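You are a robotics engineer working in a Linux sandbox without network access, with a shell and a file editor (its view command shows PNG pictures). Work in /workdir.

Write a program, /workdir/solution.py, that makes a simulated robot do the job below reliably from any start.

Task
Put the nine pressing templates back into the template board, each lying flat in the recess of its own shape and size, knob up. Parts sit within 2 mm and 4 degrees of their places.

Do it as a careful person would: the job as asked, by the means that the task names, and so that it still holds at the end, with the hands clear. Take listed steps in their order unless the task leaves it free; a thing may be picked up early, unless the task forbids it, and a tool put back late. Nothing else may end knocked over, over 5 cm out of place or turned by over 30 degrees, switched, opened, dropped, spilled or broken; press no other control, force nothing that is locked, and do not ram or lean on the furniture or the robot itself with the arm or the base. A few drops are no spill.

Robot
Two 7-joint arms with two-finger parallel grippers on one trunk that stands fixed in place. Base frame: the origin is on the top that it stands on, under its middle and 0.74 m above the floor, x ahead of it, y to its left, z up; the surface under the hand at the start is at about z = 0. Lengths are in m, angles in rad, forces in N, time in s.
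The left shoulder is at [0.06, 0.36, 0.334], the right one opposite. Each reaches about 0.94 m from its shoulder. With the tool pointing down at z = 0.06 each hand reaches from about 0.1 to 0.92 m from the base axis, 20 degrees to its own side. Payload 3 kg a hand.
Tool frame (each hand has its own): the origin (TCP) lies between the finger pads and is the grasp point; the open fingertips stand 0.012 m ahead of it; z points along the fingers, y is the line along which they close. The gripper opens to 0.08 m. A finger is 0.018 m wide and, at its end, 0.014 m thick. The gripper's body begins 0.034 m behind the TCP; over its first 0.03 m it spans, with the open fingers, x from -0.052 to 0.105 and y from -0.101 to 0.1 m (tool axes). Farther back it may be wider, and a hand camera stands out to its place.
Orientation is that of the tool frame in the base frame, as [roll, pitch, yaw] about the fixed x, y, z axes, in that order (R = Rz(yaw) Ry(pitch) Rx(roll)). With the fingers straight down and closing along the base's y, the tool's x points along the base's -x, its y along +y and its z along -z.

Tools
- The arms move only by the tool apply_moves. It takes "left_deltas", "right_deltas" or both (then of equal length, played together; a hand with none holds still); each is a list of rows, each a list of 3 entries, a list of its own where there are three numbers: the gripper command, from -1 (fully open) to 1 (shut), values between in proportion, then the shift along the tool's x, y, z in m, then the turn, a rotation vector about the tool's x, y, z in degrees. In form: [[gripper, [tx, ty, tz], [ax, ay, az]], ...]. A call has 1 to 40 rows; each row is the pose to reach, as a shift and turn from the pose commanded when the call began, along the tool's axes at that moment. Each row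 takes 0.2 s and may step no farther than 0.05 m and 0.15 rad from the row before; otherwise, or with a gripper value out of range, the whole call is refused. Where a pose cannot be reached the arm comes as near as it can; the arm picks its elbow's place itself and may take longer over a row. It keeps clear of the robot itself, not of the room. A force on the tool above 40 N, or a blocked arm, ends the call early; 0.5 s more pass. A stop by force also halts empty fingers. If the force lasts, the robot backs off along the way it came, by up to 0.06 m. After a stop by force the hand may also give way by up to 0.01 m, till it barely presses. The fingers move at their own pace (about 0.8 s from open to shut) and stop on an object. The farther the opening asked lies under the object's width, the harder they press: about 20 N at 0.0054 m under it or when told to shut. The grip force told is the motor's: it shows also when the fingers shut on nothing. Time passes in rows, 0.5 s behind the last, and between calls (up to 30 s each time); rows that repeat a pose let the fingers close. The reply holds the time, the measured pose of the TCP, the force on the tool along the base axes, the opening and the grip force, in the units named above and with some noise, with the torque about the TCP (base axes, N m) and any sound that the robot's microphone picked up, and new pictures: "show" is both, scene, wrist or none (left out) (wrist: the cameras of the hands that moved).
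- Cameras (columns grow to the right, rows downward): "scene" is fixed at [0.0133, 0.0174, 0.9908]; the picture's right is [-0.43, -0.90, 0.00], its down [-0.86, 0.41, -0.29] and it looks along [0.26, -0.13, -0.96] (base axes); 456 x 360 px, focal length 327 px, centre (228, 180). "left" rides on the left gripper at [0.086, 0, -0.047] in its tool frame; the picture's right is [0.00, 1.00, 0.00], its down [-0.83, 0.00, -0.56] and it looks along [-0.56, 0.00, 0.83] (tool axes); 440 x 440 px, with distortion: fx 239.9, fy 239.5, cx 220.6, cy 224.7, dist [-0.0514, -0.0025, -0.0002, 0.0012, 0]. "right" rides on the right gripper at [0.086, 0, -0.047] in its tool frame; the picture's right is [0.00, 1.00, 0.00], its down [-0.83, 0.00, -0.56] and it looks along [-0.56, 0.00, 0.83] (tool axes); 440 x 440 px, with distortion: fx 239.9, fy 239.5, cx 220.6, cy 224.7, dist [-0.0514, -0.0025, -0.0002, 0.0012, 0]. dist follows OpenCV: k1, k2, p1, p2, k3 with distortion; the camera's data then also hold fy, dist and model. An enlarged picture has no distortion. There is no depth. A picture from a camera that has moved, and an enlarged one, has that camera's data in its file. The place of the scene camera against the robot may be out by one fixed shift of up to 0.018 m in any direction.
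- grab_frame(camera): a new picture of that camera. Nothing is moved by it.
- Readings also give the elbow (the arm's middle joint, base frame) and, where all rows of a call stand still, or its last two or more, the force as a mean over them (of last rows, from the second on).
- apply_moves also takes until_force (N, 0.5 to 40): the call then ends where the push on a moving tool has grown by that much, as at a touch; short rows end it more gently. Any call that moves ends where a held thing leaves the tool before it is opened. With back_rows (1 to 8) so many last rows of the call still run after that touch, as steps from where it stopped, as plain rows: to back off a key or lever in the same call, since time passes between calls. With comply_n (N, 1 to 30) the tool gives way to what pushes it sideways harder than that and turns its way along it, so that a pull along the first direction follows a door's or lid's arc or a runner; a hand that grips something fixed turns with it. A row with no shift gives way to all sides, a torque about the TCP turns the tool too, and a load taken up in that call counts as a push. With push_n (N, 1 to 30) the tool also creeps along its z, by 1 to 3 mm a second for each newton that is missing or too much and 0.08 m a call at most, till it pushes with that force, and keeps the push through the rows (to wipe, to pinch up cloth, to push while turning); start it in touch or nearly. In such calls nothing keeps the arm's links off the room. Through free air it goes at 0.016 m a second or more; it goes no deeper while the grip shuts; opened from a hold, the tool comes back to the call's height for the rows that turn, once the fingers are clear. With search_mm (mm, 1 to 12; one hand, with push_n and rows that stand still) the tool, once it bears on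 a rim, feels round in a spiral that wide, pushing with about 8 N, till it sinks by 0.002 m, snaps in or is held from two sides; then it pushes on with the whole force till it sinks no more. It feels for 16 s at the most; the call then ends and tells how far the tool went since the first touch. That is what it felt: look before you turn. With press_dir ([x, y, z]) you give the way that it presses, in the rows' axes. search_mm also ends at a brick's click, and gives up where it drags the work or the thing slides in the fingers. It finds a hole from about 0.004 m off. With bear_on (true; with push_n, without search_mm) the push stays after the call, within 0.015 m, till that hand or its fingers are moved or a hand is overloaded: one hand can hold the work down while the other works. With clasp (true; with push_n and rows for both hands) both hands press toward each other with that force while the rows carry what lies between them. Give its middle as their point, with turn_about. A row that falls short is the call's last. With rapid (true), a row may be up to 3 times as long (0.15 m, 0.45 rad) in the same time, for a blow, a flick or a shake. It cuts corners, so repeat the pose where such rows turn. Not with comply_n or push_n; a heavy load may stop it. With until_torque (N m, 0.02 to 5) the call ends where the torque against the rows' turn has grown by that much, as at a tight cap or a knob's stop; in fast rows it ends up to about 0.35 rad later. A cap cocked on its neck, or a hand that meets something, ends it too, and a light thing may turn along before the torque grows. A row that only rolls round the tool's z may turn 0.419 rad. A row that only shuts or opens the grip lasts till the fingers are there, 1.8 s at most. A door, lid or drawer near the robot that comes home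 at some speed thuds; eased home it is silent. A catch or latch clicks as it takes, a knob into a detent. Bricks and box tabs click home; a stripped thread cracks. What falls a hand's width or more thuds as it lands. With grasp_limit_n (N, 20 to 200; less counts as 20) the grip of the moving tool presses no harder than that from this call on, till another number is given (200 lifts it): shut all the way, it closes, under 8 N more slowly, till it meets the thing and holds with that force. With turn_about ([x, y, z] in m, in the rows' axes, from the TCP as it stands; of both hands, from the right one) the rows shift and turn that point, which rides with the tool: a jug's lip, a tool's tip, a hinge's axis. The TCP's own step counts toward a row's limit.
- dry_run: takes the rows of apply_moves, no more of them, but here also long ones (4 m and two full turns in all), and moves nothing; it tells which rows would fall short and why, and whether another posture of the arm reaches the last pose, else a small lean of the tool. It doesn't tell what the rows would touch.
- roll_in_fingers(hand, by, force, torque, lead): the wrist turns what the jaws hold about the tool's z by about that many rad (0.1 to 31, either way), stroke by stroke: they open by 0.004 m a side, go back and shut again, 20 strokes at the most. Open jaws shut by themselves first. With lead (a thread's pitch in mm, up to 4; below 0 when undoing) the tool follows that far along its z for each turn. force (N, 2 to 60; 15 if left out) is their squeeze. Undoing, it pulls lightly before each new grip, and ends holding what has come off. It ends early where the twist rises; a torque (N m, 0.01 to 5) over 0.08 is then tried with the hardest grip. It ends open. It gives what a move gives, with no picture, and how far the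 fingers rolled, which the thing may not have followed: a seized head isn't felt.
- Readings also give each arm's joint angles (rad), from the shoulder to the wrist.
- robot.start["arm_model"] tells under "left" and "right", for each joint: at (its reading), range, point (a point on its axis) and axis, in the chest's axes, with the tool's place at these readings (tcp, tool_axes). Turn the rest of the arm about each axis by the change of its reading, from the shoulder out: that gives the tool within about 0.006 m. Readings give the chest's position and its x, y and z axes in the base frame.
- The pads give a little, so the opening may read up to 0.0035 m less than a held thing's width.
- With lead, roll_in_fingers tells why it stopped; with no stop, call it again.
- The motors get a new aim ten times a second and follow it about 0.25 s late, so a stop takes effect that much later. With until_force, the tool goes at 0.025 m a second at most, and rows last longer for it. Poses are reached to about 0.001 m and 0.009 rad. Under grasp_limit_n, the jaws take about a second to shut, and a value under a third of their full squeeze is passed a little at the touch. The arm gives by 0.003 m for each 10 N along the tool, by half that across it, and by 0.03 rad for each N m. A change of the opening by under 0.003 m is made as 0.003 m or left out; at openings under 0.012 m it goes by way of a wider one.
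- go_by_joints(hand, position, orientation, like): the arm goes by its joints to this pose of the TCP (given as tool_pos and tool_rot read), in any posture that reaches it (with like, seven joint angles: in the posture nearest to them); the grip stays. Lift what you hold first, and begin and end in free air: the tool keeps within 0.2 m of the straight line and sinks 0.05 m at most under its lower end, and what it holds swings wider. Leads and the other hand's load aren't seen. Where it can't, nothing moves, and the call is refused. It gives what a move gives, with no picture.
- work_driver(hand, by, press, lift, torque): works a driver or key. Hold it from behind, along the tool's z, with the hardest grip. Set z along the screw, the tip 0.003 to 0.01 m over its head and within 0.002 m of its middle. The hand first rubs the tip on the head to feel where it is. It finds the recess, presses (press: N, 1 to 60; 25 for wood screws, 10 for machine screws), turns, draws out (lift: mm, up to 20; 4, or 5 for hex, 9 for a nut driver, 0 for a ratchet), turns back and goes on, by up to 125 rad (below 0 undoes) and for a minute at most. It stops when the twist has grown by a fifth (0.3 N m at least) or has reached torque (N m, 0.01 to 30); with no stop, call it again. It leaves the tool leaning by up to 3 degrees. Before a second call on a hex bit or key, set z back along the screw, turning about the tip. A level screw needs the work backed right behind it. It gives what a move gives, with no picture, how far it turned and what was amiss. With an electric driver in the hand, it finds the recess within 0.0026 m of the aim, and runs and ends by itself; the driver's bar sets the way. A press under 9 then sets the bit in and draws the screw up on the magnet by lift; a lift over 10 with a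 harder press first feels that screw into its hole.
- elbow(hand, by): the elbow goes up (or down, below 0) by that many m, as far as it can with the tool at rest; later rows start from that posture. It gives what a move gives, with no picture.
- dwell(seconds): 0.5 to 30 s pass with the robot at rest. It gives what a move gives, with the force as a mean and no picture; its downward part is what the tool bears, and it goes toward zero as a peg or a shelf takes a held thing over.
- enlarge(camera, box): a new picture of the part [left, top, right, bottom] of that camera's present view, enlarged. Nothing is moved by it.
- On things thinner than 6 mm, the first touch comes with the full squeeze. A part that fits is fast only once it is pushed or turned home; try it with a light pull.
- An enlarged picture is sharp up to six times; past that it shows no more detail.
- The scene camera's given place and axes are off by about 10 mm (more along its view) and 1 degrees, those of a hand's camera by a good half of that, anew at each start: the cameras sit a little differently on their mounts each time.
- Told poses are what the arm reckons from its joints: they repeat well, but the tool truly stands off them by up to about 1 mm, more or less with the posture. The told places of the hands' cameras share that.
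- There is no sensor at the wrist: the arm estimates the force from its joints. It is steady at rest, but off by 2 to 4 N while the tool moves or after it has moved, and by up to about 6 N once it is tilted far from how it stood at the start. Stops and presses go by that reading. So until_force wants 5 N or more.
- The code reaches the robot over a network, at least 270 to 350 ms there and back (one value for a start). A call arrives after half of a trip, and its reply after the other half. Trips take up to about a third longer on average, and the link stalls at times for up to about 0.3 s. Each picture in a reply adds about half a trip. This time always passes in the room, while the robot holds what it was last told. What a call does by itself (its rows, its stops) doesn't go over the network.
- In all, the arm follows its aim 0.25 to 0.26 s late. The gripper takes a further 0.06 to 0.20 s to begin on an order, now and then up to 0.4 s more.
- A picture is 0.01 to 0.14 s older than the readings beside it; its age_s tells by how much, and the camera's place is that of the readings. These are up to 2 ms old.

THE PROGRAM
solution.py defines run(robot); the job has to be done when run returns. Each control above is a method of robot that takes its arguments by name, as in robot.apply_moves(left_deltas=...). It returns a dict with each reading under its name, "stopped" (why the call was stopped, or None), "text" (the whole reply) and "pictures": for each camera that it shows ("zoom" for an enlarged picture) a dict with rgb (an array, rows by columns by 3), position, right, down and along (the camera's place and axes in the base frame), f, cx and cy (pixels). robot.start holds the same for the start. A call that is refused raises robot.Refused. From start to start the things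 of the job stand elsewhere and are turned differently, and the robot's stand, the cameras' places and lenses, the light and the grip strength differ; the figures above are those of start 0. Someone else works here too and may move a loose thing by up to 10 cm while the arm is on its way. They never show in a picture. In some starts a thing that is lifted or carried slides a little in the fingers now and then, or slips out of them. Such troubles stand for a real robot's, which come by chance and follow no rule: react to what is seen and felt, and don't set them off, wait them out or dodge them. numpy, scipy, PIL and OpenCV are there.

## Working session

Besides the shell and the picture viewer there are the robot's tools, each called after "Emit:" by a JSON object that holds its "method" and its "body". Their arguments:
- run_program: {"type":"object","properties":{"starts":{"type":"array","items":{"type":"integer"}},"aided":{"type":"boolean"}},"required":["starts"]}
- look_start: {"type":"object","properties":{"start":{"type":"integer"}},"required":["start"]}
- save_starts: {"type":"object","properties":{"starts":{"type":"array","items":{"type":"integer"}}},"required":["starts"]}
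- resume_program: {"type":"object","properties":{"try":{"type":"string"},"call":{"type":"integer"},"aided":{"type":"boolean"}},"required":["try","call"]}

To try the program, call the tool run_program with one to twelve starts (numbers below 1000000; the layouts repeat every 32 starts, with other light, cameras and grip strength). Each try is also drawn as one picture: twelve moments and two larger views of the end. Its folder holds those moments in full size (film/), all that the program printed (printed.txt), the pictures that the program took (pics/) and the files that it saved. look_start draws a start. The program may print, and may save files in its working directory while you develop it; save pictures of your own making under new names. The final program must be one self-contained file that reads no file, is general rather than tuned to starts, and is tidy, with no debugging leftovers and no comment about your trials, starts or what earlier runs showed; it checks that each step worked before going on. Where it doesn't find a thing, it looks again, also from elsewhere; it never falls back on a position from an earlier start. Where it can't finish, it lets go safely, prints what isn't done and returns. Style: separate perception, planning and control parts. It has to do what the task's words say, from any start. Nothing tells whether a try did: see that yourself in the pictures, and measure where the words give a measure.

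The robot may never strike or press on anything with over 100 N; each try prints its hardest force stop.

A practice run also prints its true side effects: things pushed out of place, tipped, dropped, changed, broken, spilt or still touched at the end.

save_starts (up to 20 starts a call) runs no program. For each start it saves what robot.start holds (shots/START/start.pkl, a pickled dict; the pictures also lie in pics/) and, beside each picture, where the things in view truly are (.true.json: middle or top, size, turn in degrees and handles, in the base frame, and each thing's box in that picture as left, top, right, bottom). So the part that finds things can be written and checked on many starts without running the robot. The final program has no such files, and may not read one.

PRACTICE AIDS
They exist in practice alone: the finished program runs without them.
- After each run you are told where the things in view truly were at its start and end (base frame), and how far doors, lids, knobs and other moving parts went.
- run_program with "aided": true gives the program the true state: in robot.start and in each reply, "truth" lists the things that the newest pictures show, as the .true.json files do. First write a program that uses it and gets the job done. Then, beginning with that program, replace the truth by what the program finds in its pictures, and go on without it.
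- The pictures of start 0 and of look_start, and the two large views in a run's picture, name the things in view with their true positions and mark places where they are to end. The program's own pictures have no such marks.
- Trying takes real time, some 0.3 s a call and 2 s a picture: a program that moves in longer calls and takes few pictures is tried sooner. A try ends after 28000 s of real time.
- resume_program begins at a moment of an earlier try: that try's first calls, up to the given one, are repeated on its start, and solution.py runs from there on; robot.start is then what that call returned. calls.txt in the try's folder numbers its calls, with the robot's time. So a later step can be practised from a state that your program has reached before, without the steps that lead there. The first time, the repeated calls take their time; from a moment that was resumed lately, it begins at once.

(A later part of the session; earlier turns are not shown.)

View /workdir/view/a.png

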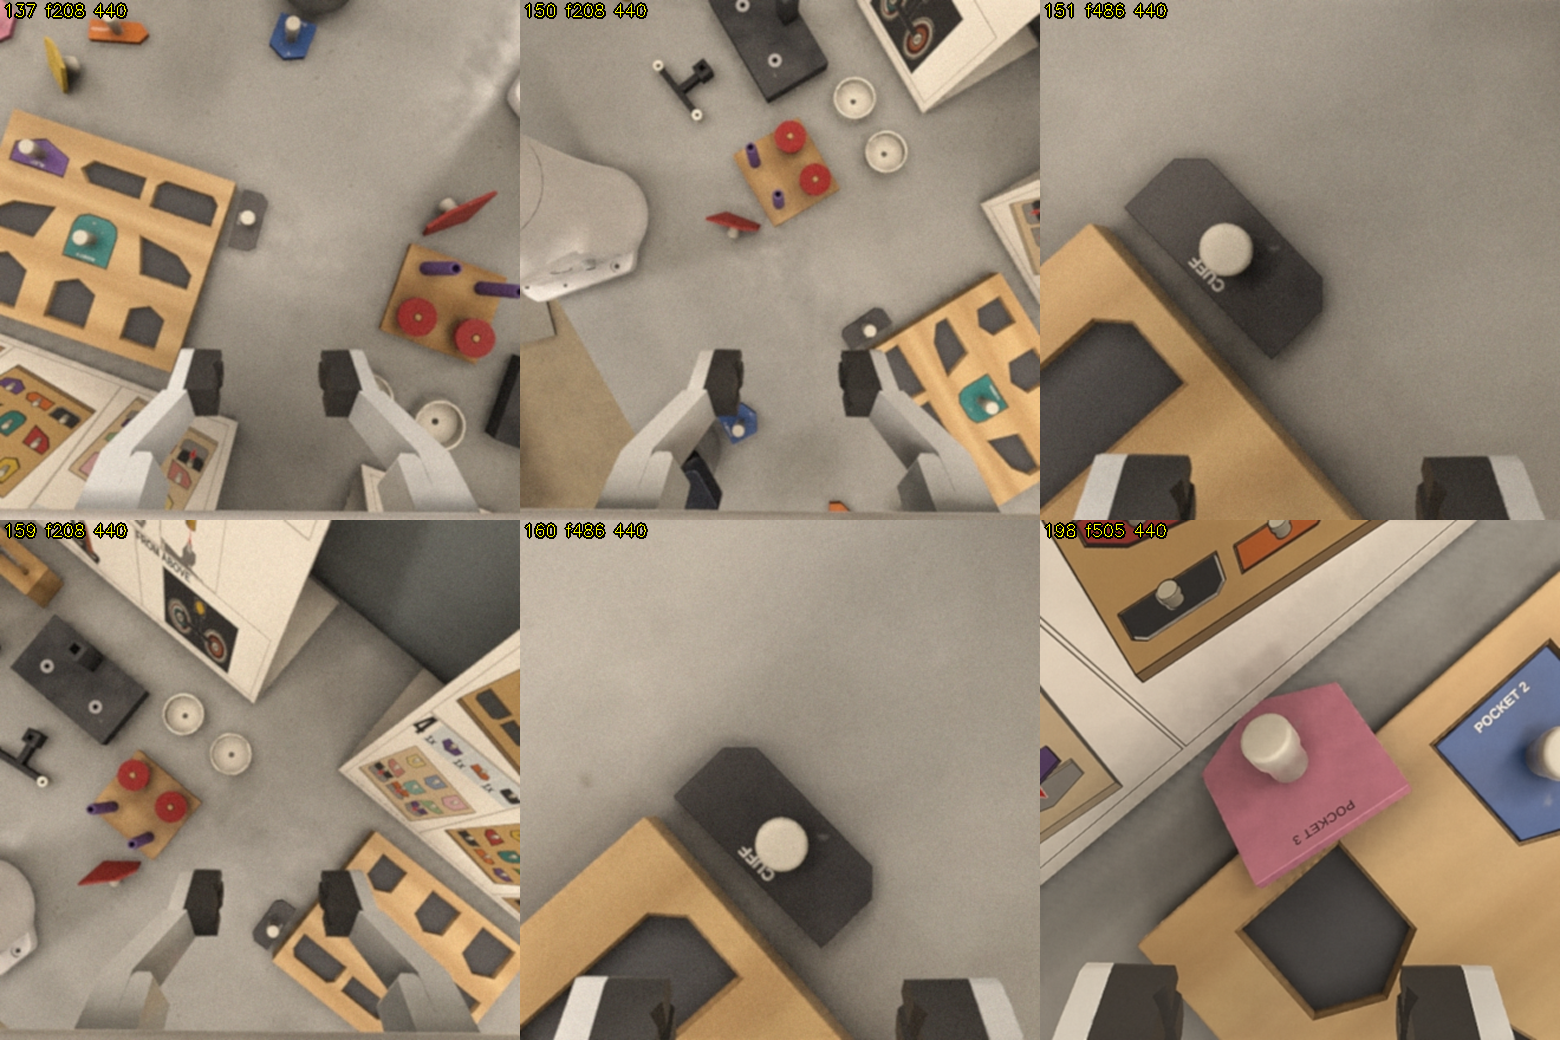

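```bash
cd /workdir; wc -l parts/*; cat parts/10_head.py; cat parts/60_job.py
```

```text
   195 parts/10_head.py
   508 parts/20_perception.py
    83 parts/25_fallen.py
   175 parts/30_survey.py
   610 parts/40_planning.py
   155 parts/50_control.py
   619 parts/60_job.py
  2345 total
"""Put the nine pressing templates into their recesses in the template board.

Parts of this file:
  shapes      what the templates, the board and the hand look like
  perception  pictures -> poses of board and templates, camera mounts, heights
  planning    kinematics, clearances, grasps and routes
  control     the robot's calls
  the job     survey, pick, insert, check

Poses are 4 x 4 matrices in the base frame; lengths are in metres.
"""
import itertools
import math
from dataclasses import dataclass
from functools import partial, reduce

import cv2
import numpy as np
from scipy import ndimage
from scipy.optimize import least_squares
from scipy.sparse.csgraph import dijkstra
from scipy.spatial.distance import cdist
from scipy.spatial.transform import Rotation

HANDS = ("right", "left")


# ---------------------------------------------------------------------------
# Shapes
# ---------------------------------------------------------------------------

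def make_pose(rotation=None, position=(0.0, 0.0, 0.0)):
    pose = np.eye(4)
    if rotation is not None:
        pose[:3, :3] = rotation
    pose[:3, 3] = position
    return pose


def rot_z(angle):
    angle = np.asarray(angle, float)
    c, s, o = np.cos(angle), np.sin(angle), np.zeros_like(angle)
    return np.stack([c, -s, o, s, c, o, o, o, o + 1], -1).reshape(angle.shape + (3, 3))


def rot_y(angle):
    angle = np.asarray(angle, float)
    c, s, o = np.cos(angle), np.sin(angle), np.zeros_like(angle)
    return np.stack([c, o, s, o, o + 1, o, -s, o, c], -1).reshape(angle.shape + (3, 3))


def flat_pose(x, y, z, yaw):
    return make_pose(rot_z(yaw), (x, y, z))


def from_step(step):
    """Pose of a six-vector: shift, then rotation vector."""
    return make_pose(Rotation.from_rotvec(step[3:]).as_matrix(), step[:3])


def to_step(pose):
    return np.r_[pose[:3, 3], Rotation.from_matrix(pose[:3, :3]).as_rotvec()]


def inverse(pose):
    return make_pose(pose[:3, :3].T, -pose[:3, :3].T @ pose[:3, 3])


def moved(pose, points):
    return np.asarray(points, float) @ pose[:3, :3].T + pose[:3, 3]


def raised(pose, height):
    return make_pose(None, (0.0, 0.0, height)) @ pose


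def yaw_of(pose):
    return math.atan2(pose[1, 0], pose[0, 0])


def levelled(pose, z):
    return flat_pose(*pose[:2, 3], z, yaw_of(pose))


def tilt_of(pose):
    return math.acos(np.clip(pose[2, 2], -1.0, 1.0))


def is_near(pose, other, distance, angle):
    step = to_step(inverse(pose) @ other)
    return np.linalg.norm(step[:3]) < distance and np.linalg.norm(step[3:]) < angle


def wrapped(angle):
    return (angle + np.pi) % (2 * np.pi) - np.pi


def at_height(points, z):
    points = np.asarray(points, float)
    return np.c_[points, np.broadcast_to(z, len(points))]


def circle(radius, count=16):
    angles = np.arange(count) * 2 * np.pi / count
    return radius * np.c_[np.cos(angles), np.sin(angles)]


def box_corners(xs, ys, zs):
    return np.array([(x, y, z) for x in xs for y in ys for z in zs], float)


def border_samples(polygon, spacing):
    """Points along an anticlockwise polygon, clear of its corners, and their outward normals."""
    points, normals = [], []
    for start, end in zip(polygon, np.roll(polygon, -1, 0)):
        length = np.linalg.norm(end - start)
        along = (end - start) / length
        steps = np.linspace(0.002, length - 0.002, max(2, int(length / spacing)))
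        points.append(start + steps[:, None] * along)
        normals.append(np.tile((along[1], -along[0]), (len(steps), 1)))
    return np.concatenate(points), np.concatenate(normals)


PLATE_THICKNESS = 0.004
KNOB_TOP = 0.024
KNOB_RADIUS = 0.008
BOARD_HEIGHT = 0.019
BOARD_OUTLINE = np.array([(-0.136, -0.115), (0.136, -0.115), (0.136, 0.115), (-0.136, 0.115)])
RECESS_DEPTH = 0.0045
# A recess wall from rim to felt: (distance outside the plate's outline, depth).
RECESS_WALL = np.array([(0.0015, 0.0), (0.00062, 0.0009), (0.00062, 0.0045)])
WOOD_TINT = np.array([0.115, 0.30])


@dataclass(eq=False)
class Template:
    """A plate with a knob. Its frame lies under the knob, on the plate's underside."""
    name: str
    outline: np.ndarray   # anticlockwise, seen from above
    seat: np.ndarray      # its pose in the board's frame, whose origin is the middle of the top
    tint: np.ndarray      # colour against a grey ground; zero for the black one

    @property
    def is_black(self):
        return not self.tint.any()

    def plate_corners(self):
        return np.r_[at_height(self.outline, 0.0), at_height(self.outline, PLATE_THICKNESS)]


def define_template(name, column, row, tint, outline_mm):
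    seat = flat_pose(0.088 * column, 0.074 * row, -RECESS_DEPTH, 0.0)
    return Template(name, np.array(outline_mm) / 1000, seat, np.array(tint, float))


TEMPLATES = [
    define_template("small pocket", -1, 1, (0.10, 0.70),
                    [(-20, 22), (-20, -12.2), (0, -22), (20, -12.2), (20, 22)]),
    define_template("medium pocket", 0, 1, (-0.17, -0.45),
                    [(-23.5, 25.5), (-23.5, -14.1), (0, -25.5), (23.5, -14.1), (23.5, 25.5)]),
    define_template("large pocket", 1, 1, (0.27, 0.02),
                    [(-27, 29), (-27, -16), (0, -29), (27, -16), (27, 29)]),
    define_template("red collar", -1, 0, (0.52, 0.32),
                    [(-33, 19), (-33, 3), (-12, -13), (35, -21), (22, 19)]),
    define_template("round pocket", 0, 0, (-0.42, -0.27),
                    [(-26, 26), (-26, -11), (-22, -21), (-12, -26), (12, -26), (22, -21),
                     (26, -11), (26, 26)]),
    define_template("green collar", 1, 0, (-0.29, 0.18),
                    [(-22, 19), (-35, -21), (12, -13), (33, 3), (33, 19)]),
    define_template("cuff", -1, -1, (0.0, 0.0),
                    [(-36, 16), (-36, -8), (-28, -16), (28, -16), (36, -8), (36, 16)]),
    define_template("placket", 0, -1, (0.33, 0.50),
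                    [(-36, 12), (-36, -12), (26, -12), (37, 0), (26, 12)]),
    define_template("flap", 1, -1, (0.15, -0.29),
                    [(-32, 16), (-32, -5), (0, -18), (32, -5), (32, 16)]),
]
KNOB_POINTS = np.r_[at_height(circle(KNOB_RADIUS), PLATE_THICKNESS),
                    at_height(circle(KNOB_RADIUS), KNOB_TOP)]

FINGERTIP = 0.012
# The hand camera in the tool frame; its axes are the picture's right, its down and its view.
HAND_CAMERA = make_pose(np.array([[0, 1, 0], [-0.828, 0, -0.5607], [-0.5607, 0, 0.828]]).T,
                        (0.0858, 0.0, -0.0476))


def gripper_solids(opening):
    """Convex point sets in the tool frame that hold what the hand camera sees of the hand."""
    solids = [box_corners((-0.03, 0.021), (-0.1, 0.1), (-0.038, -0.036))]
    for side in (-1, 1):
        inner = opening / 2
        pad = box_corners((-0.009, 0.009), side * (inner + np.array([0.0, 0.014])),
                          (-0.009, FINGERTIP - 0.001))
        root = box_corners((-0.011, 0.011), side * (inner + np.array([0.006, 0.034])), (-0.036,))
        solids += [pad, np.r_[pad[pad[:, 2] < 0], root]]
    return solids


# ---------------------------------------------------------------------------
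# The job
# ---------------------------------------------------------------------------

WORK_DEPTH = 0.32         # the arms go no farther than this behind the middle of the board
SURVEY_HEIGHT = 0.44
STEREO_BASE = 0.05
SPOT_RADIUS = 0.05
REFUSALS = 7
ATTEMPTS = 8
ROUNDS = 3


@dataclass
class Load:
    """A template in a hand."""
    hand: str
    template: Template
    grip: np.ndarray          # its pose in the tool frame
    refuge: np.ndarray        # where it can be laid down if need be
    spot: np.ndarray = None   # where on the table it is to go, if not into its recess
    misses: int = 0


class Job:
    def __init__(self, robot):
        self.arms = Arms(robot)
        self.cameras = Cameras(self.arms)
        self.room = Room()
        self.loose = {}           # template -> its pose, for those that lie about and are found
        self.seated = set()
        self.load = None
        self.parked = set()
        self.stations = []        # points of the table that the survey looks down on
        self.table_grid, self.bare = None, None

    # -- the whole --

    def run(self):
        self.clear_view()
        self.survey()
        for _ in range(ROUNDS):
            for template in self.order():
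                self.put_back(template)
            self.check_board()
            if len(self.seated) == len(TEMPLATES):
                break

    def order(self):
        """Those lying on the board first, then each hand's share, the easy ones first."""
        def rank(template):
            if template not in self.loose:
                return 4, 0.0
            transfer = self.plan(template, [])
            if self.loose[template][2, 3] > PLATE_THICKNESS:
                return 0, transfer.cost
            return (3 if transfer.hand is None else 1 + HANDS.index(transfer.hand)), transfer.cost

        return sorted((other for other in TEMPLATES if other not in self.seated), key=rank)

    def put_back(self, template):
        """Bring a template into its recess, going on from wherever a setback leaves it."""
        for _ in range(ATTEMPTS):
            try:
                if self.load is None:
                    self.fetch(template)
                if self.load is not None and self.load.spot is not None:
                    self.set_down()
                elif self.load is not None:
                    self.insert()
            except Setback as setback:
                print(f"{template.name}: {setback}")
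                self.recover()
                if isinstance(setback, Impasse):
                    break
            if template in self.seated:
                print(f"{template.name}: in its recess")
                break
        self.free_hand()

    def recover(self):
        """Notice a lost load, and get the hands off the table."""
        if self.load is not None and not self.arms.holds_knob(self.load.hand):
            print(f"{self.load.template.name}: it has left the fingers")
            self.load = None
        for hand in set(HANDS) - self.parked:
            if self.load is None:
                self.arms.set_opening(hand, KNOB_OPENING)
            rise = BOARD_HEIGHT + GRASP_HEIGHT + HOVER - self.arms.tool(hand)[2, 3]
            if rise > 0.025:
                self.withdraw(hand, min(rise, HOVER))

    def free_hand(self):
        """Lay down what is held: where it came from, else on any free spot."""
        if self.load is None:
            return
        for spot in [self.load.refuge] + self.free_spots():
            try:
                self.load.spot = spot
                self.set_down()
            except Setback as setback:
                print(f"while laying a template down: {setback}")
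                self.recover()
            if self.load is None:
                return

    def finish(self):
        """Let go, take the hands away and tell what is left."""
        for step in [self.recover, self.free_hand] + [partial(self.park, hand) for hand in HANDS]:
            try:
                step()
            except Setback as setback:
                print(f"while clearing the hands: {setback}")
        left = [template.name for template in TEMPLATES if template not in self.seated]
        print("Not done: " + ", ".join(left) if left else "All templates are in their recesses.")

    # -- getting about --

    def seat(self, template):
        return self.room.board @ template.seat

    def update_room(self, without=None):
        self.room.joints = {hand: self.arms.joints(hand) for hand in HANDS}
        poses = [pose for template, pose in self.loose.items() if template is not without]
        poses += [self.seat(template) for template in self.seated]
        knobs = [moved(pose, (0.0, 0.0, KNOB_TOP - KNOB_RADIUS)) for pose in poses]
        for template, pose in self.loose.items():
            if template is not without and tilt_of(pose) > 0.2:
                knobs += list(moved(pose, at_height(0.8 * template.outline, 0.0)))
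        self.room.knobs = np.reshape(knobs, (-1, 3))

    def travel(self, hand, stance):
        """Bring an arm into a stance, the other one being out of the way."""
        if stance.joints is None:
            raise Setback("there is no room for the hand")
        self.park(other_hand(hand))
        self.parked.discard(hand)
        self.follow_route(hand, stance.joints)

    def follow_route(self, hand, goal):
        """Bring an arm into a posture, by another route where the robot refuses a move."""
        load = NO_SPHERES if self.load is None else load_spheres(self.load.template, self.load.grip)
        refused = []
        while len(refused) < REFUSALS:
            self.update_room()
            route = plan_route(self.room, hand, goal, load, refused)
            if route is None:
                break
            try:
                for joints in route:
                    before = self.arms.joints(hand)
                    self.arms.swing(hand, joints)
                return
            except Balk:
                refused.append((before, joints))
            except Bump:
                self.room.wariness += 0.03
                self.room.balked.append((hand, goal))
                self.arms.swing(hand, before)
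                raise
        self.room.balked.append((hand, goal))
        raise Balk("no route was found")

    def park(self, hand):
        for attempts_left in (2, 1, 0):
            if hand in self.parked:
                return
            self.update_room()
            stance = parking_stance(self.room, hand)
            if stance.joints is None:
                raise Setback("there is no room to park")
            try:
                self.follow_route(hand, stance.joints)
                self.parked.add(hand)
            except Balk:
                if not attempts_left:
                    raise
            finally:
                self.room.resting[hand] = self.arms.joints(hand)

    def clear_view(self):
        """Draw both hands back and above whatever may stand on the table, then park them."""
        spheres = [arm_spheres(hand, self.arms.joints(hand)) for hand in HANDS]
        self.room.limit = max((centres[:, 0] + radii).max() for centres, radii in spheres)
        for hand in HANDS:
            tool = self.arms.tool(hand)
            back = np.clip(tool[0, 3] - 0.42, 0.0, 0.08)
            rise = max(UNSEEN_HEIGHT + 0.1 - tool[2, 3], 0.0)
            self.arms.move(hand, make_pose(None, (-back, 0.0, rise)) @ tool, pace=0.03)
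        self.room.resting = {hand: self.arms.joints(hand) for hand in HANDS}
        for hand in reversed(HANDS):
            self.park(hand)

    def withdraw(self, hand, height=HOVER):
        """Draw a hand back along its fingers; a load first goes straight up, out of any recess."""
< truncated lines 402-521 >
... views, grid, 0.0)
                + search_template(template, views, on_board, BOARD_HEIGHT - 0.002))
        return best_fit(fit for fit in fits if self.room.may_hold(fit.pose[:3, 3]))

    def search_closely(self, template, view, place, reach):
        fit = self.search(template, [view], Grid.around(place, reach, 0.0015))
        return fit and refit_template(template, [view], fit.pose)

    def clues(self, template, view, target):
        """Places near a target at which a wide picture may show a template, the likeliest first."""
        patches = colour_patches(template, view, self.room.board, target)
        places = sorted((place for _, place, _ in likely_patches(patches, view)
                         if math.dist(place, target) < 0.35 and self.room.may_hold(place)),
                        key=lambda place: math.dist(place, target))
        fit = self.search(template, [view], Grid.around(target, 0.32, 0.002))
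        return places if fit is None else [fit.pose[:3, 3]] + places

    def examine(self, template, place):
        """Look closely at a place, from all sides unless the template plainly lies flat there.
        Returns the template's pose, or None."""
        flat, sightings = None, []
        for offset in at_height(np.r_[[(0.0, 0.0)], circle(-0.1, 3)], 0.18):
            hand = self.go_and_look(place, offset)
            if hand is None:
                continue
            view = self.cameras.shoot(hand, place, 0.08)
            mask = plate_mask(template, view, self.room.board, place)
            if not sightings:
                flat = self.search_closely(template, view, place, 0.09)
                if mask is None or (flat is not None and flat.support > 0.92):
                    break
            if mask is not None:
                sightings.append((view, mask))
        if len(sightings) > 1:
            pose, agreement = fit_silhouettes(template, sightings)
            if agreement > 0.75:
                return pose
        return flat.pose if flat is not None and flat.support > 0.7 else None

    def find(self, template):
        """Look for a template below the hand that was used last, then all over the table."""
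        busy = min(HANDS, key=lambda hand: hand in self.parked)
        here = self.arms.tool(busy)[:3, 3] * (1, 1, 0)
        stations = sorted(self.stations, key=lambda station: np.linalg.norm(station - here))
        sights, examined = [(here, (0.0, 0.0, 0.3))], []
        for offset in ((0.0, 0.0, 0.36), (-0.1, 0.1, 0.3)):
            sights += [(station, offset) for station in stations]
        for target, offset in sights:
            hand = self.go_and_look(target, offset)
            for place in self.clues(template, self.cameras.shoot(hand), target)[:3] if hand else ():
                if all(math.dist(place, other) > 0.03 for other in examined):
                    examined.append(place)
                    pose = self.examine(template, place)
                    if pose is not None:
                        self.note_loose(template, pose)
                        return
        raise Impasse("it wasn't found")

    def sight_board(self, view, extra):
        """The board's pose as a close picture shows it; None if it shows too little of it."""
        fit = fit_pose(self.board_model(extra), [view], self.room.board, NUDGED, WIDE_SEARCH[1:])
        if fit.support < 0.5 or fit.count < 30:
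            return None
        self.room.board = levelled(fit.pose, self.room.board[2, 3])
        return fit.pose

    def search_moved_board(self, view):
        """The board's pose in a wide picture, wherever near its old place it is; else None."""
        grid = Grid.around(self.room.board[:2, 3], 0.33, 0.003)
        fit = search_board(self.board_model(), view, grid)
        if fit is not None and math.dist(fit.pose[:2, 3], self.room.board[:2, 3]) > 0.003:
            self.room.board = levelled(fit.pose, self.room.board[2, 3])
        return fit and fit.pose

    def sight_template(self, hand, template):
        """Look closely at a template, and note whether it is seated or where it lies."""
        expected = self.loose.pop(template)
        at_seat = is_near(expected, self.seat(template), 0.011, 0.2)
        view = self.cameras.shoot(hand, expected[:3, 3], 0.085 if at_seat else 0.065)
        if at_seat:
            board = self.sight_board(view, [(template, expected)])
            if is_seated(template, view, self.room.board if board is None else board):
                self.seated.add(template)
                return
        fit = refit_template(template, [view], expected)
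        if fit is None or fit.support < 0.86:
            found = self.search_closely(template, self.cameras.shoot(hand), expected[:3, 3], 0.18)
            fit = best_fit((fit, found))
        if fit is None:
            raise Setback("it isn't seen where it was")
        self.note_loose(template, fit.pose)

    def sight_load(self, view):
        """Measure how the held template sits in the fingers."""
        load = self.load
        if not self.arms.holds_knob(load.hand):
            raise Setback("the fingers are empty")
        fit = fit_grip(load.template, view, load.grip)
        if fit.support > 0.5:
            load.grip = inverse(view.tool) @ fit.pose

    def inspect(self, template):
        """Go and look at a template from close above."""
        hand = self.go_and_look(self.loose[template][:3, 3], (0.0, 0.0, 0.16))
        if hand:
            self.sight_template(hand, template)

    def check_board(self):
        """Look at the whole board from two sides, and closely at any template that is in doubt."""
        middle, views = self.room.board[:3, 3], []
        for side in (-1, 1):
            hand = self.go_and_look(middle, (-0.05, 0.09 * side, 0.24))
            if hand:
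                view = self.cameras.shoot(hand, middle, 0.2)
                seen = self.search_moved_board(view)
                if seen is not None:
                    view.pose = self.room.board @ inverse(seen) @ view.pose
                    views.append(view)
        for template in TEMPLATES:
            if template in self.seated and not fit_seated(template, views, self.room.board):
                self.seated.discard(template)
                self.loose[template] = self.seat(template)
                try:
                    self.inspect(template)
                except Setback as setback:
                    print(f"{template.name}: {setback}")

    # -- handling --

    def free_spots(self, count=6):
        """Bare places on the table, well apart, where a template can be laid and taken again."""
        space = ndimage.distance_transform_edt(self.bare) * self.table_grid.cell
        points = at_height(self.table_grid.points()[::4, ::4][space[::4, ::4] > SPOT_RADIUS], 0.0)
        for pose in self.loose.values():
            points = points[np.linalg.norm(points - pose[:3, 3], axis=1) > 0.1]
        points = points[(self.room.distance_to_work(points + (0, 0, 0.06)) > 0.059)
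                        & (self.room.distance_to_things(points) > SPOT_RADIUS)]
        reach = np.linalg.norm(points[:, :2] - SHOULDERS[HANDS[0]][:2], axis=1)
        costs = (np.abs(reach - 0.42) + 0.3 * np.linalg.norm(points - self.room.board[:3, 3], axis=1)
                 - 2 * np.minimum(self.room.distance_to_things(points + (0, 0, 0.07)), 0.13))
        spots = []
        for point in points[np.argsort(costs)]:
            if len(spots) < count and all(math.dist(point, spot) > 0.08 for spot in spots):
                spots.append(point)
        return [make_pose(None, spot) for spot in spots]

    def mark_bare(self, template, pose):
        """Note that the table is free where a template lay."""
        outline = moved(pose, at_height(template.outline, 0.0))
        corners = np.round(self.table_grid.index(outline)[:, ::-1]).astype(np.int32)
        footprint = cv2.fillConvexPoly(np.zeros(self.bare.shape, np.uint8), corners, 1)
        self.bare |= cv2.dilate(footprint, disc(5)) > 0

    def plan(self, template, spots):
        self.update_room(without=template)
        return plan_transfer(self.room, self.loose[template], self.seat(template), spots)

    def fetch(self, template):
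        """Go to a template and look at it closely; unless it is seated, pick it up.
        A toppled one is only turned over."""
        if template not in self.loose:
            self.find(template)
        if tilt_of(self.loose[template]) > TOPPLED:
            self.turn_over(template)
            return
        transfer = self.plan(template, self.free_spots())
        hand = transfer.hand
        if hand is None:
            before = self.loose[template]
            self.inspect(template)
            if template in self.seated:
                return
            unchanged = is_near(self.loose[template], before, 0.003, 0.05)
            raise (Impasse if unchanged else Setback)("no way to take it was found")
        if hand not in self.cameras.mounts:
            self.calibrate(hand, self.views_round_board(hand))
            self.update_room(without=template)

        expected = self.loose[template]
        stance = stance_above(self.room, hand, expected @ transfer.grasp, transfer.flipped)
        self.arms.set_opening(hand, KNOB_OPENING)
        self.travel(hand, stance)
        self.sight_template(hand, template)
        if template not in self.seated:
            if not is_near(self.loose[template], expected, 0.012, 0.15):
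                raise Setback("it doesn't lie where it was seen before")
            self.pick_up(template, transfer, stance)

    def descend(self, hand, stance, near, target, pace):
        """Go exactly to a pose near a target, then on until the target is reached or touched."""
        if not self.arms.can_reach(hand, [near, target]):
            self.room.balked.append((hand, stance.joints))
            raise Balk("the hand can't go down from here")
        self.arms.move_exactly(hand, near)
        self.arms.move(hand, target, pace=pace, until_force=TOUCH_FORCE)

    def turn_over(self, template):
        """Roll a toppled template onto its underside; afterwards it has to be found again."""
        self.update_room(without=template)
        stroke = plan_stroke(self.room, template, self.loose[template])
        if stroke.hand is None:
            raise Impasse("no way to turn it over was found")
        hand, start = stroke.hand, stroke.poses[0]
        self.arms.set_opening(hand, stroke.opening)
        self.travel(hand, stroke.stance)
        del self.loose[template]
        self.descend(hand, stroke.stance, drawn_back(start, 0.02), start, pace=0.004)
        if not is_near(self.arms.tool(hand), start, 0.003, 0.03):
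            self.room.balked.append((hand, stroke.stance.joints))
            raise Setback("the hand didn't get down behind it")
        self.arms.move(hand, *stroke.poses[1:], pace=0.004, until_force=TOUCH_FORCE)
        self.withdraw(hand)

    def pick_up(self, template, transfer, stance):
        hand, pose = transfer.hand, self.loose[template]
        target = pose @ transfer.grasp
        self.descend(hand, stance, drawn_back(target, 0.02), target, pace=0.004)
        if not is_near(self.arms.tool(hand), target, 0.003, 0.03):
            raise Setback("the hand didn't get down to the knob")
        self.arms.set_opening(hand, 0.0)
        if not self.arms.holds_knob(hand):
            raise Setback("the fingers didn't close on the knob")

        grip = inverse(self.arms.tool(hand)) @ pose
        grip[1, 3] -= moved(grip, (0.0, 0.0, KNOB_TOP - 0.005))[1]   # the fingers centre the knob
        del self.loose[template]
        if pose[2, 3] < PLATE_THICKNESS and tilt_of(pose) < 0.05:
            self.mark_bare(template, pose)
            refuge = pose
        else:
            refuge = next(iter(self.free_spots(1)), pose)
        self.load = Load(hand, template, grip, refuge, transfer.spot)
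        self.withdraw(hand)
        if not self.arms.holds_knob(hand):
            raise Setback("the fingers are empty")
        if transfer.spot is None:
            self.sight_load(self.cameras.shoot(hand, self.held_pose()[:3, 3], 0.06))

    def held_pose(self):
        return self.arms.tool(self.load.hand) @ self.load.grip

    def carry_above(self, pose):
        """Bring the load to HOVER above a pose. Returns the stance taken."""
        load = self.load
        self.update_room()
        stance = stance_above(self.room, load.hand, pose @ inverse(load.grip),
                              is_flipped(self.arms.joints(load.hand)))
        if stance.joints is None:
            load.spot = load.refuge
        self.travel(load.hand, stance)
        return stance

    def lower(self, stance, pose, above):
        """Lower the load onto a pose, the last part straight down. Returns how high it stays."""
        hand, target = self.load.hand, pose @ inverse(self.load.grip)
        self.descend(hand, stance, raised(target, above), raised(target, -0.0015), pace=0.0015)
        if not self.arms.holds_knob(hand):
            raise Setback("the fingers are empty")
        return self.arms.tool(hand)[2, 3] - target[2, 3]

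    def release(self):
        """Open the fingers, note where the load lies, and draw the hand back."""
        hand = self.load.hand
        self.loose[self.load.template], self.load = self.held_pose(), None
        self.arms.set_opening(hand, KNOB_OPENING)
        self.withdraw(hand)

    def set_down(self):
        """Lay the load on its spot."""
        template, spot = self.load.template, self.load.spot
        self.lower(self.carry_above(spot), spot, 0.015)
        self.release()
        self.loose[template] = spot

    def insert(self):
        """Carry the load to its recess, line both up in one picture, lower it and look again."""
        load, hand, template = self.load, self.load.hand, self.load.template
        stance = self.carry_above(self.seat(template))
        view = self.cameras.shoot(hand, raised(self.held_pose(), -HOVER / 2)[:3, 3], 0.085)
        self.sight_load(view)
        board = self.sight_board(view, [(template, self.held_pose())])
        if board is None:
            self.search_moved_board(self.cameras.shoot(hand))
            raise Setback("the board isn't seen where it was")
        height = self.lower(stance, board @ template.seat, RECESS_DEPTH + 0.004)
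        if height > 0.7 * RECESS_DEPTH:
            load.misses += 1
            on_the_rim = height < 1.8 * RECESS_DEPTH
            if load.misses < 2 or not on_the_rim:
                load.spot = None if load.misses < 2 else load.refuge
                raise Setback(f"it stayed {1000 * height:.1f} mm above its seat")
        self.release()
        self.sight_template(hand, template)


def run(robot):
    job = Job(robot)
    try:
        job.run()
    except Setback as setback:
        print(f"Stopped early: {setback}")
    finally:
        job.finish()
```

```bash
cd /workdir; sed -n 200,330p parts/60_job.py; cat parts/50_control.py
```

```text
        lifted = raised(tool, lift)
        self.arms.move(hand, lifted, drawn_back(lifted, height - lift), pace=0.012)

    def go_and_look(self, target, offset, hands=None, rolls=GRASP_YAWS[::2]):
        """Point a hand's camera at a target. Returns the hand, or None if none got there."""
        hands = hands or list(self.cameras.mounts)
        for _ in range(2):
            self.update_room()
            stances = {hand: viewing_stance(self.room, hand, target, np.array(offset), rolls)
                       for hand in hands}
            hand = min(hands, key=lambda hand: stances[hand].cost + 2.0 * (hand in self.parked))
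            try:
                self.travel(hand, stances[hand])
                return hand
            except Setback as setback:
                print(f"on the way to a viewpoint: {setback}")
        return None

    # -- the survey --

    def survey(self):
        """Find the board, map the things around it, and find the templates."""
        hand = HANDS[0]
        board = self.first_sight_of_board(hand)
        self.room.limit = board[0, 3] + WORK_DEPTH
        self.stations = [np.r_[board[:2, 3] + (x, y), 0.0] for x, ys in
                         ((0.06, (0.28, 0.0, -0.28)), (-0.14, (-0.28, 0.0, 0.28))) for y in ys]
        groups = [self.stereo_views(hand) for station in self.stations
                  if self.go_and_look(station, (0.0, 0.0, SURVEY_HEIGHT), [hand])]
        self.room.board = board
        self.calibrate(hand, [view for group in groups for view in group[::2]])
        groups = [[self.cameras.adjusted(hand, view) for view in group] for group in groups]
        stereo = [(view, stereo_heights(view, partners)) for view, *partners in groups]
        self.room.set_heights(*map_heights(stereo, self.is_known))

        views = [group[0] for group in groups]
        self.calibrate(hand, views + self.views_round_board(hand))
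        views = [self.cameras.adjusted(hand, view) for view in views]
        self.table_grid = Grid.around(self.room.board[:2, 3] - (0.05, 0.0), (0.4, 0.55), 0.0025)
        for template in TEMPLATES:
            fit = self.search(template, views, self.table_grid)
            if fit is not None:
                self.loose[template] = fit.pose
        self.room.set_heights(*map_heights(stereo, self.is_known))
        for pose in self.loose.values():
            self.room.clear_round(pose[:3, 3])
        samples = [pose[:2, 3] + circle(0.05, 8) for pose in self.loose.values()]
        samples.append(moved(self.room.board, at_height(1.15 * BOARD_OUTLINE, 0.0))[:, :2])
        self.bare = map_bare_table(views, self.table_grid, np.concatenate(samples))

    def first_sight_of_board(self, hand):
        grid = Grid.around((0.4, 0.0), (0.5, 0.9), 0.004)
        fit = search_board(BoardModel(), self.cameras.scene(), grid)
        for y in (-0.2, -0.5, 0.1, 0.4):
            if fit is None and self.go_and_look(np.array([0.38, y, 0.0]), (0, 0, 0.5), [hand]):
                fit = search_board(BoardModel(), self.cameras.shoot(hand), grid)
        if fit is None:
            raise Impasse("the board wasn't found")
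        return levelled(fit.pose, BOARD_HEIGHT)

    def stereo_views(self, hand):
        """Three pictures, from here and from two places close by."""
        start, views = self.arms.tool(hand), [self.cameras.shoot(hand)]
        outward = np.r_[start[:2, 3] - SHOULDERS[hand][:2], 0.0]
        reach = np.linalg.norm(outward)
        outward *= math.copysign(STEREO_BASE, 0.45 - reach) / reach
        for turn in (-0.7, 0.7):
            self.arms.move(hand, make_pose(None, rot_z(turn) @ outward) @ start, pace=0.03)
            views.append(self.cameras.shoot(hand))
        return views

    def is_known(self, points):
        """Which points belong to the robot, the board or a template."""
        def within(centre, radius):
            return np.linalg.norm(points[:, :2] - centre[:2], axis=1) < radius

        known = self.room.over_board(points, 0.012) & (points[:, 2] < 0.05)
        for pose in self.loose.values():
            known |= within(pose[:, 3], 0.025) & (points[:, 2] < 0.05)
        for shoulder in SHOULDERS.values():
            known |= within(shoulder, 0.16) & (points[:, 2] > 0.12)
        return known | (stand_gaps(points) < 0.03)

    def views_round_board(self, hand):
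        """Close pictures of the board, with the camera placed and rolled in different ways."""
        views, middle = [], self.room.board[:3, 3]
        facing = math.atan2(*(middle - SHOULDERS[hand])[1::-1])
        for offset, roll in (((-0.03, 0.1, 0.23), -1.0), ((-0.14, 0.0, 0.2), 0.0),
                             ((-0.03, -0.1, 0.23), 1.0)):
            if self.go_and_look(middle, offset, [hand], facing + roll + np.array([0.0, -0.3, 0.3])):
                views.append(self.cameras.shoot(hand))
        return views

    def calibrate(self, hand, views):
        """Work out from pictures of the board how a hand's camera sits, and where the board is."""
        model, sightings = self.board_model(), []
        grid = Grid.around(self.room.board[:2, 3], 0.33, 0.004)
        for view in nearest_views(views, self.room.board[:3, 3], 6):
            fit = search_board(model, self.cameras.adjusted(hand, view), grid)
            if fit is not None:
                sightings.append((view, fit_pose(model, [view], fit.pose, FREE, CLOSE_SEARCH)))
        if len(sightings) < 2:
            raise Setback(f"the {hand} hand's camera doesn't see enough of the board")
        self.cameras.mounts[hand], self.room.board = calibrate_mount(sightings)

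    # -- looking --

    def board_model(self, extra=()):
        return BoardModel(self.seated, list(self.loose.items()) + list(extra))

    def note_loose(self, template, pose):
        self.loose[template] = pose
        self.room.clear_round(pose[:3, 3])

    def search(self, template, views, grid):
        """The best fit of a template lying flat on the table or on the board, if there is one."""
        on_board = Grid.around(self.room.board[:2, 3], 0.2, grid.cell)
        fits = (search_template(template, views, grid, 0.0)
                + search_template(template, views, on_board, BOARD_HEIGHT - 0.002))
        return best_fit(fit for fit in fits if self.room.may_hold(fit.pose[:3, 3]))

    def search_closely(self, template, view, place, reach):
        fit = self.search(template, [view], Grid.around(place, reach, 0.0015))
        return fit and refit_template(template, [view], fit.pose)

    def clues(self, template, view, target):
        """Places near a target at which a wide picture may show a template, the likeliest first."""
        patches = colour_patches(template, view, self.room.board, target)
        places = sorted((place for _, place, _ in likely_patches(patches, view)
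                         if math.dist(place, target) < 0.35 and self.room.may_hold(place)),
                        key=lambda place: math.dist(place, target))


# ---------------------------------------------------------------------------
# Control
# ---------------------------------------------------------------------------

FULL_OPENING = 0.08
KNOB_OPENING = 0.038
TOUCH_FORCE = 8.0


class Setback(Exception):
    """A step didn't work out."""


class Balk(Setback):
    """The robot can't make a move from the posture chosen."""


class Bump(Setback):
    """An arm has met something on its way."""


class Impasse(Setback):
    """Trying again at once wouldn't help."""


class Arms:
    """The robot's moves and its latest readings."""

    def __init__(self, robot):
        self.robot, self.readings = robot, robot.start
        self.grips = dict.fromkeys(HANDS, -1.0)

    def call(self, name, **arguments):
        """Returns why the call was stopped, if it was."""
        try:
            self.readings = getattr(self.robot, name)(**arguments)
        except self.robot.Refused as refusal:
            raise Balk(f"{name} was refused: {refusal}") from None
        return self.readings["stopped"]

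    def tool(self, hand):
        rotation = Rotation.from_euler("xyz", self.readings[hand + "_tool_rot"]).as_matrix()
        return make_pose(rotation, self.readings[hand + "_tool_pos"])

    def joints(self, hand):
        return np.array(self.readings[hand + "_joint angles"], float)

    def opening(self, hand):
        return float(self.readings[hand + "_gripper_width"])

    def holds_knob(self, hand):
        return KNOB_RADIUS < self.opening(hand) < 2 * KNOB_RADIUS + 0.003

    def row(self, hand, step):
        return [self.grips[hand], step[:3].tolist(), np.degrees(step[3:]).tolist()]

    def rows(self, hand, targets, pace):
        rows, start = [], np.zeros(6)
        for target in targets:
            end = to_step(inverse(self.tool(hand)) @ target)
            shift, turn = np.linalg.norm((end - start).reshape(2, 3), axis=1)
            count = int(np.clip(np.ceil(max(shift / pace, turn / 0.1)), 1, 38 // len(targets)))
            rows += [self.row(hand, step) for step in np.linspace(start, end, count + 1)[1:]]
            start = end
        return rows

    def can_reach(self, hand, targets):
        rows = [self.row(hand, to_step(inverse(self.tool(hand)) @ target)) for target in targets]
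        try:
            return "every row is in reach" in self.robot.dry_run(**{hand + "_deltas": rows})["text"]
        except self.robot.Refused:
            return False

    def move(self, hand, *targets, pace=0.015, **options):
        """Straight moves, by `pace` metres a row. Returns why they were stopped, if they were."""
        rows = self.rows(hand, targets, pace)
        return self.call("apply_moves", **{hand + "_deltas": rows + rows[-1:]}, show="none",
                         **options)

    def move_exactly(self, hand, target):
        """A straight move through free air, with corrections of what is left over."""
        for _ in range(4):
            stopped = self.move(hand, target)
            if stopped:
                raise Setback(f"the move was stopped: {stopped}")
            if is_near(self.tool(hand), target, 0.0004, 0.006):
                return
        if not is_near(self.tool(hand), target, 0.0015, 0.02):
            raise Balk("the hand didn't get to its place")

    def swing(self, hand, joints):
        """A move in joint space."""
        pose = tool_pose(hand, joints)
        stopped = self.call("go_by_joints", hand=hand, position=pose[:3, 3].tolist(),
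                            orientation=Rotation.from_matrix(pose[:3, :3]).as_euler("xyz").tolist(),
                            like=joints.tolist())
        if stopped:
            raise (Bump if "force" in stopped else Setback)(f"the move was stopped: {stopped}")

    def set_opening(self, hand, opening):
        grip = 1 - 2 * opening / FULL_OPENING
        if grip != self.grips[hand]:
            self.grips[hand] = grip
            self.call("apply_moves", **{hand + "_deltas": [self.row(hand, np.zeros(6))]},
                      show="none")

    def rest(self):
        self.call("dwell", seconds=0.6)


class Cameras:
    """The robot's pictures, as views with what is known of each camera applied."""

    def __init__(self, arms):
        self.arms = arms
        self.mounts = {}
        self.whole_pictures = {camera: [] for camera in HANDS}
        self.greys = {camera: np.zeros(3) for camera in HANDS}

    def scene(self):
        view = View(self.arms.robot.grab_frame(camera="scene")["pictures"]["scene"])
        view.grey = find_grey([view.rgb])
        return view

    def shoot(self, hand, centre=None, radius=None):
        """A hand camera's whole picture, or the part that shows a ball about a point."""
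        self.arms.rest()
        box = self.box(hand, centre, radius)
        picture = self.arms.robot.enlarge(camera=hand, box=box)["pictures"]["zoom"]
        view = View(picture, self.arms.tool(hand), self.arms.opening(hand))
        if centre is None and hand not in self.mounts:
            self.whole_pictures[hand].append(view.rgb)
            self.greys[hand] = find_grey(self.whole_pictures[hand])
        return self.adjusted(hand, view)

    def box(self, hand, centre, radius):
        lens = self.arms.robot.start["pictures"][hand]
        size = np.array(lens["rgb"].shape[1::-1])
        if centre is None:
            return [0, 0, *size.tolist()]
        camera = self.arms.tool(hand) @ HAND_CAMERA @ self.mounts.get(hand, np.eye(4))
        local = moved(inverse(camera), centre)
        scale = lens["f"] / max(local[2], 0.02)
        half = int(np.clip(radius * scale, size.min() / 12 + 1, size.min() / 2))
        middle = np.clip(local[:2] * scale + (lens["cx"], lens["cy"]), half, size - half).astype(int)
        return np.r_[middle - half, middle + half].tolist()

    def adjusted(self, hand, view):
        view.pose = view.told_pose @ self.mounts.get(hand, np.eye(4))
        view.grey = self.greys[hand]
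        solids = [moved(view.tool, points) for points in gripper_solids(view.opening)]
        view.hidden = view.silhouette(solids, 0.0012 if hand in self.mounts else 0.007)
        return view
```

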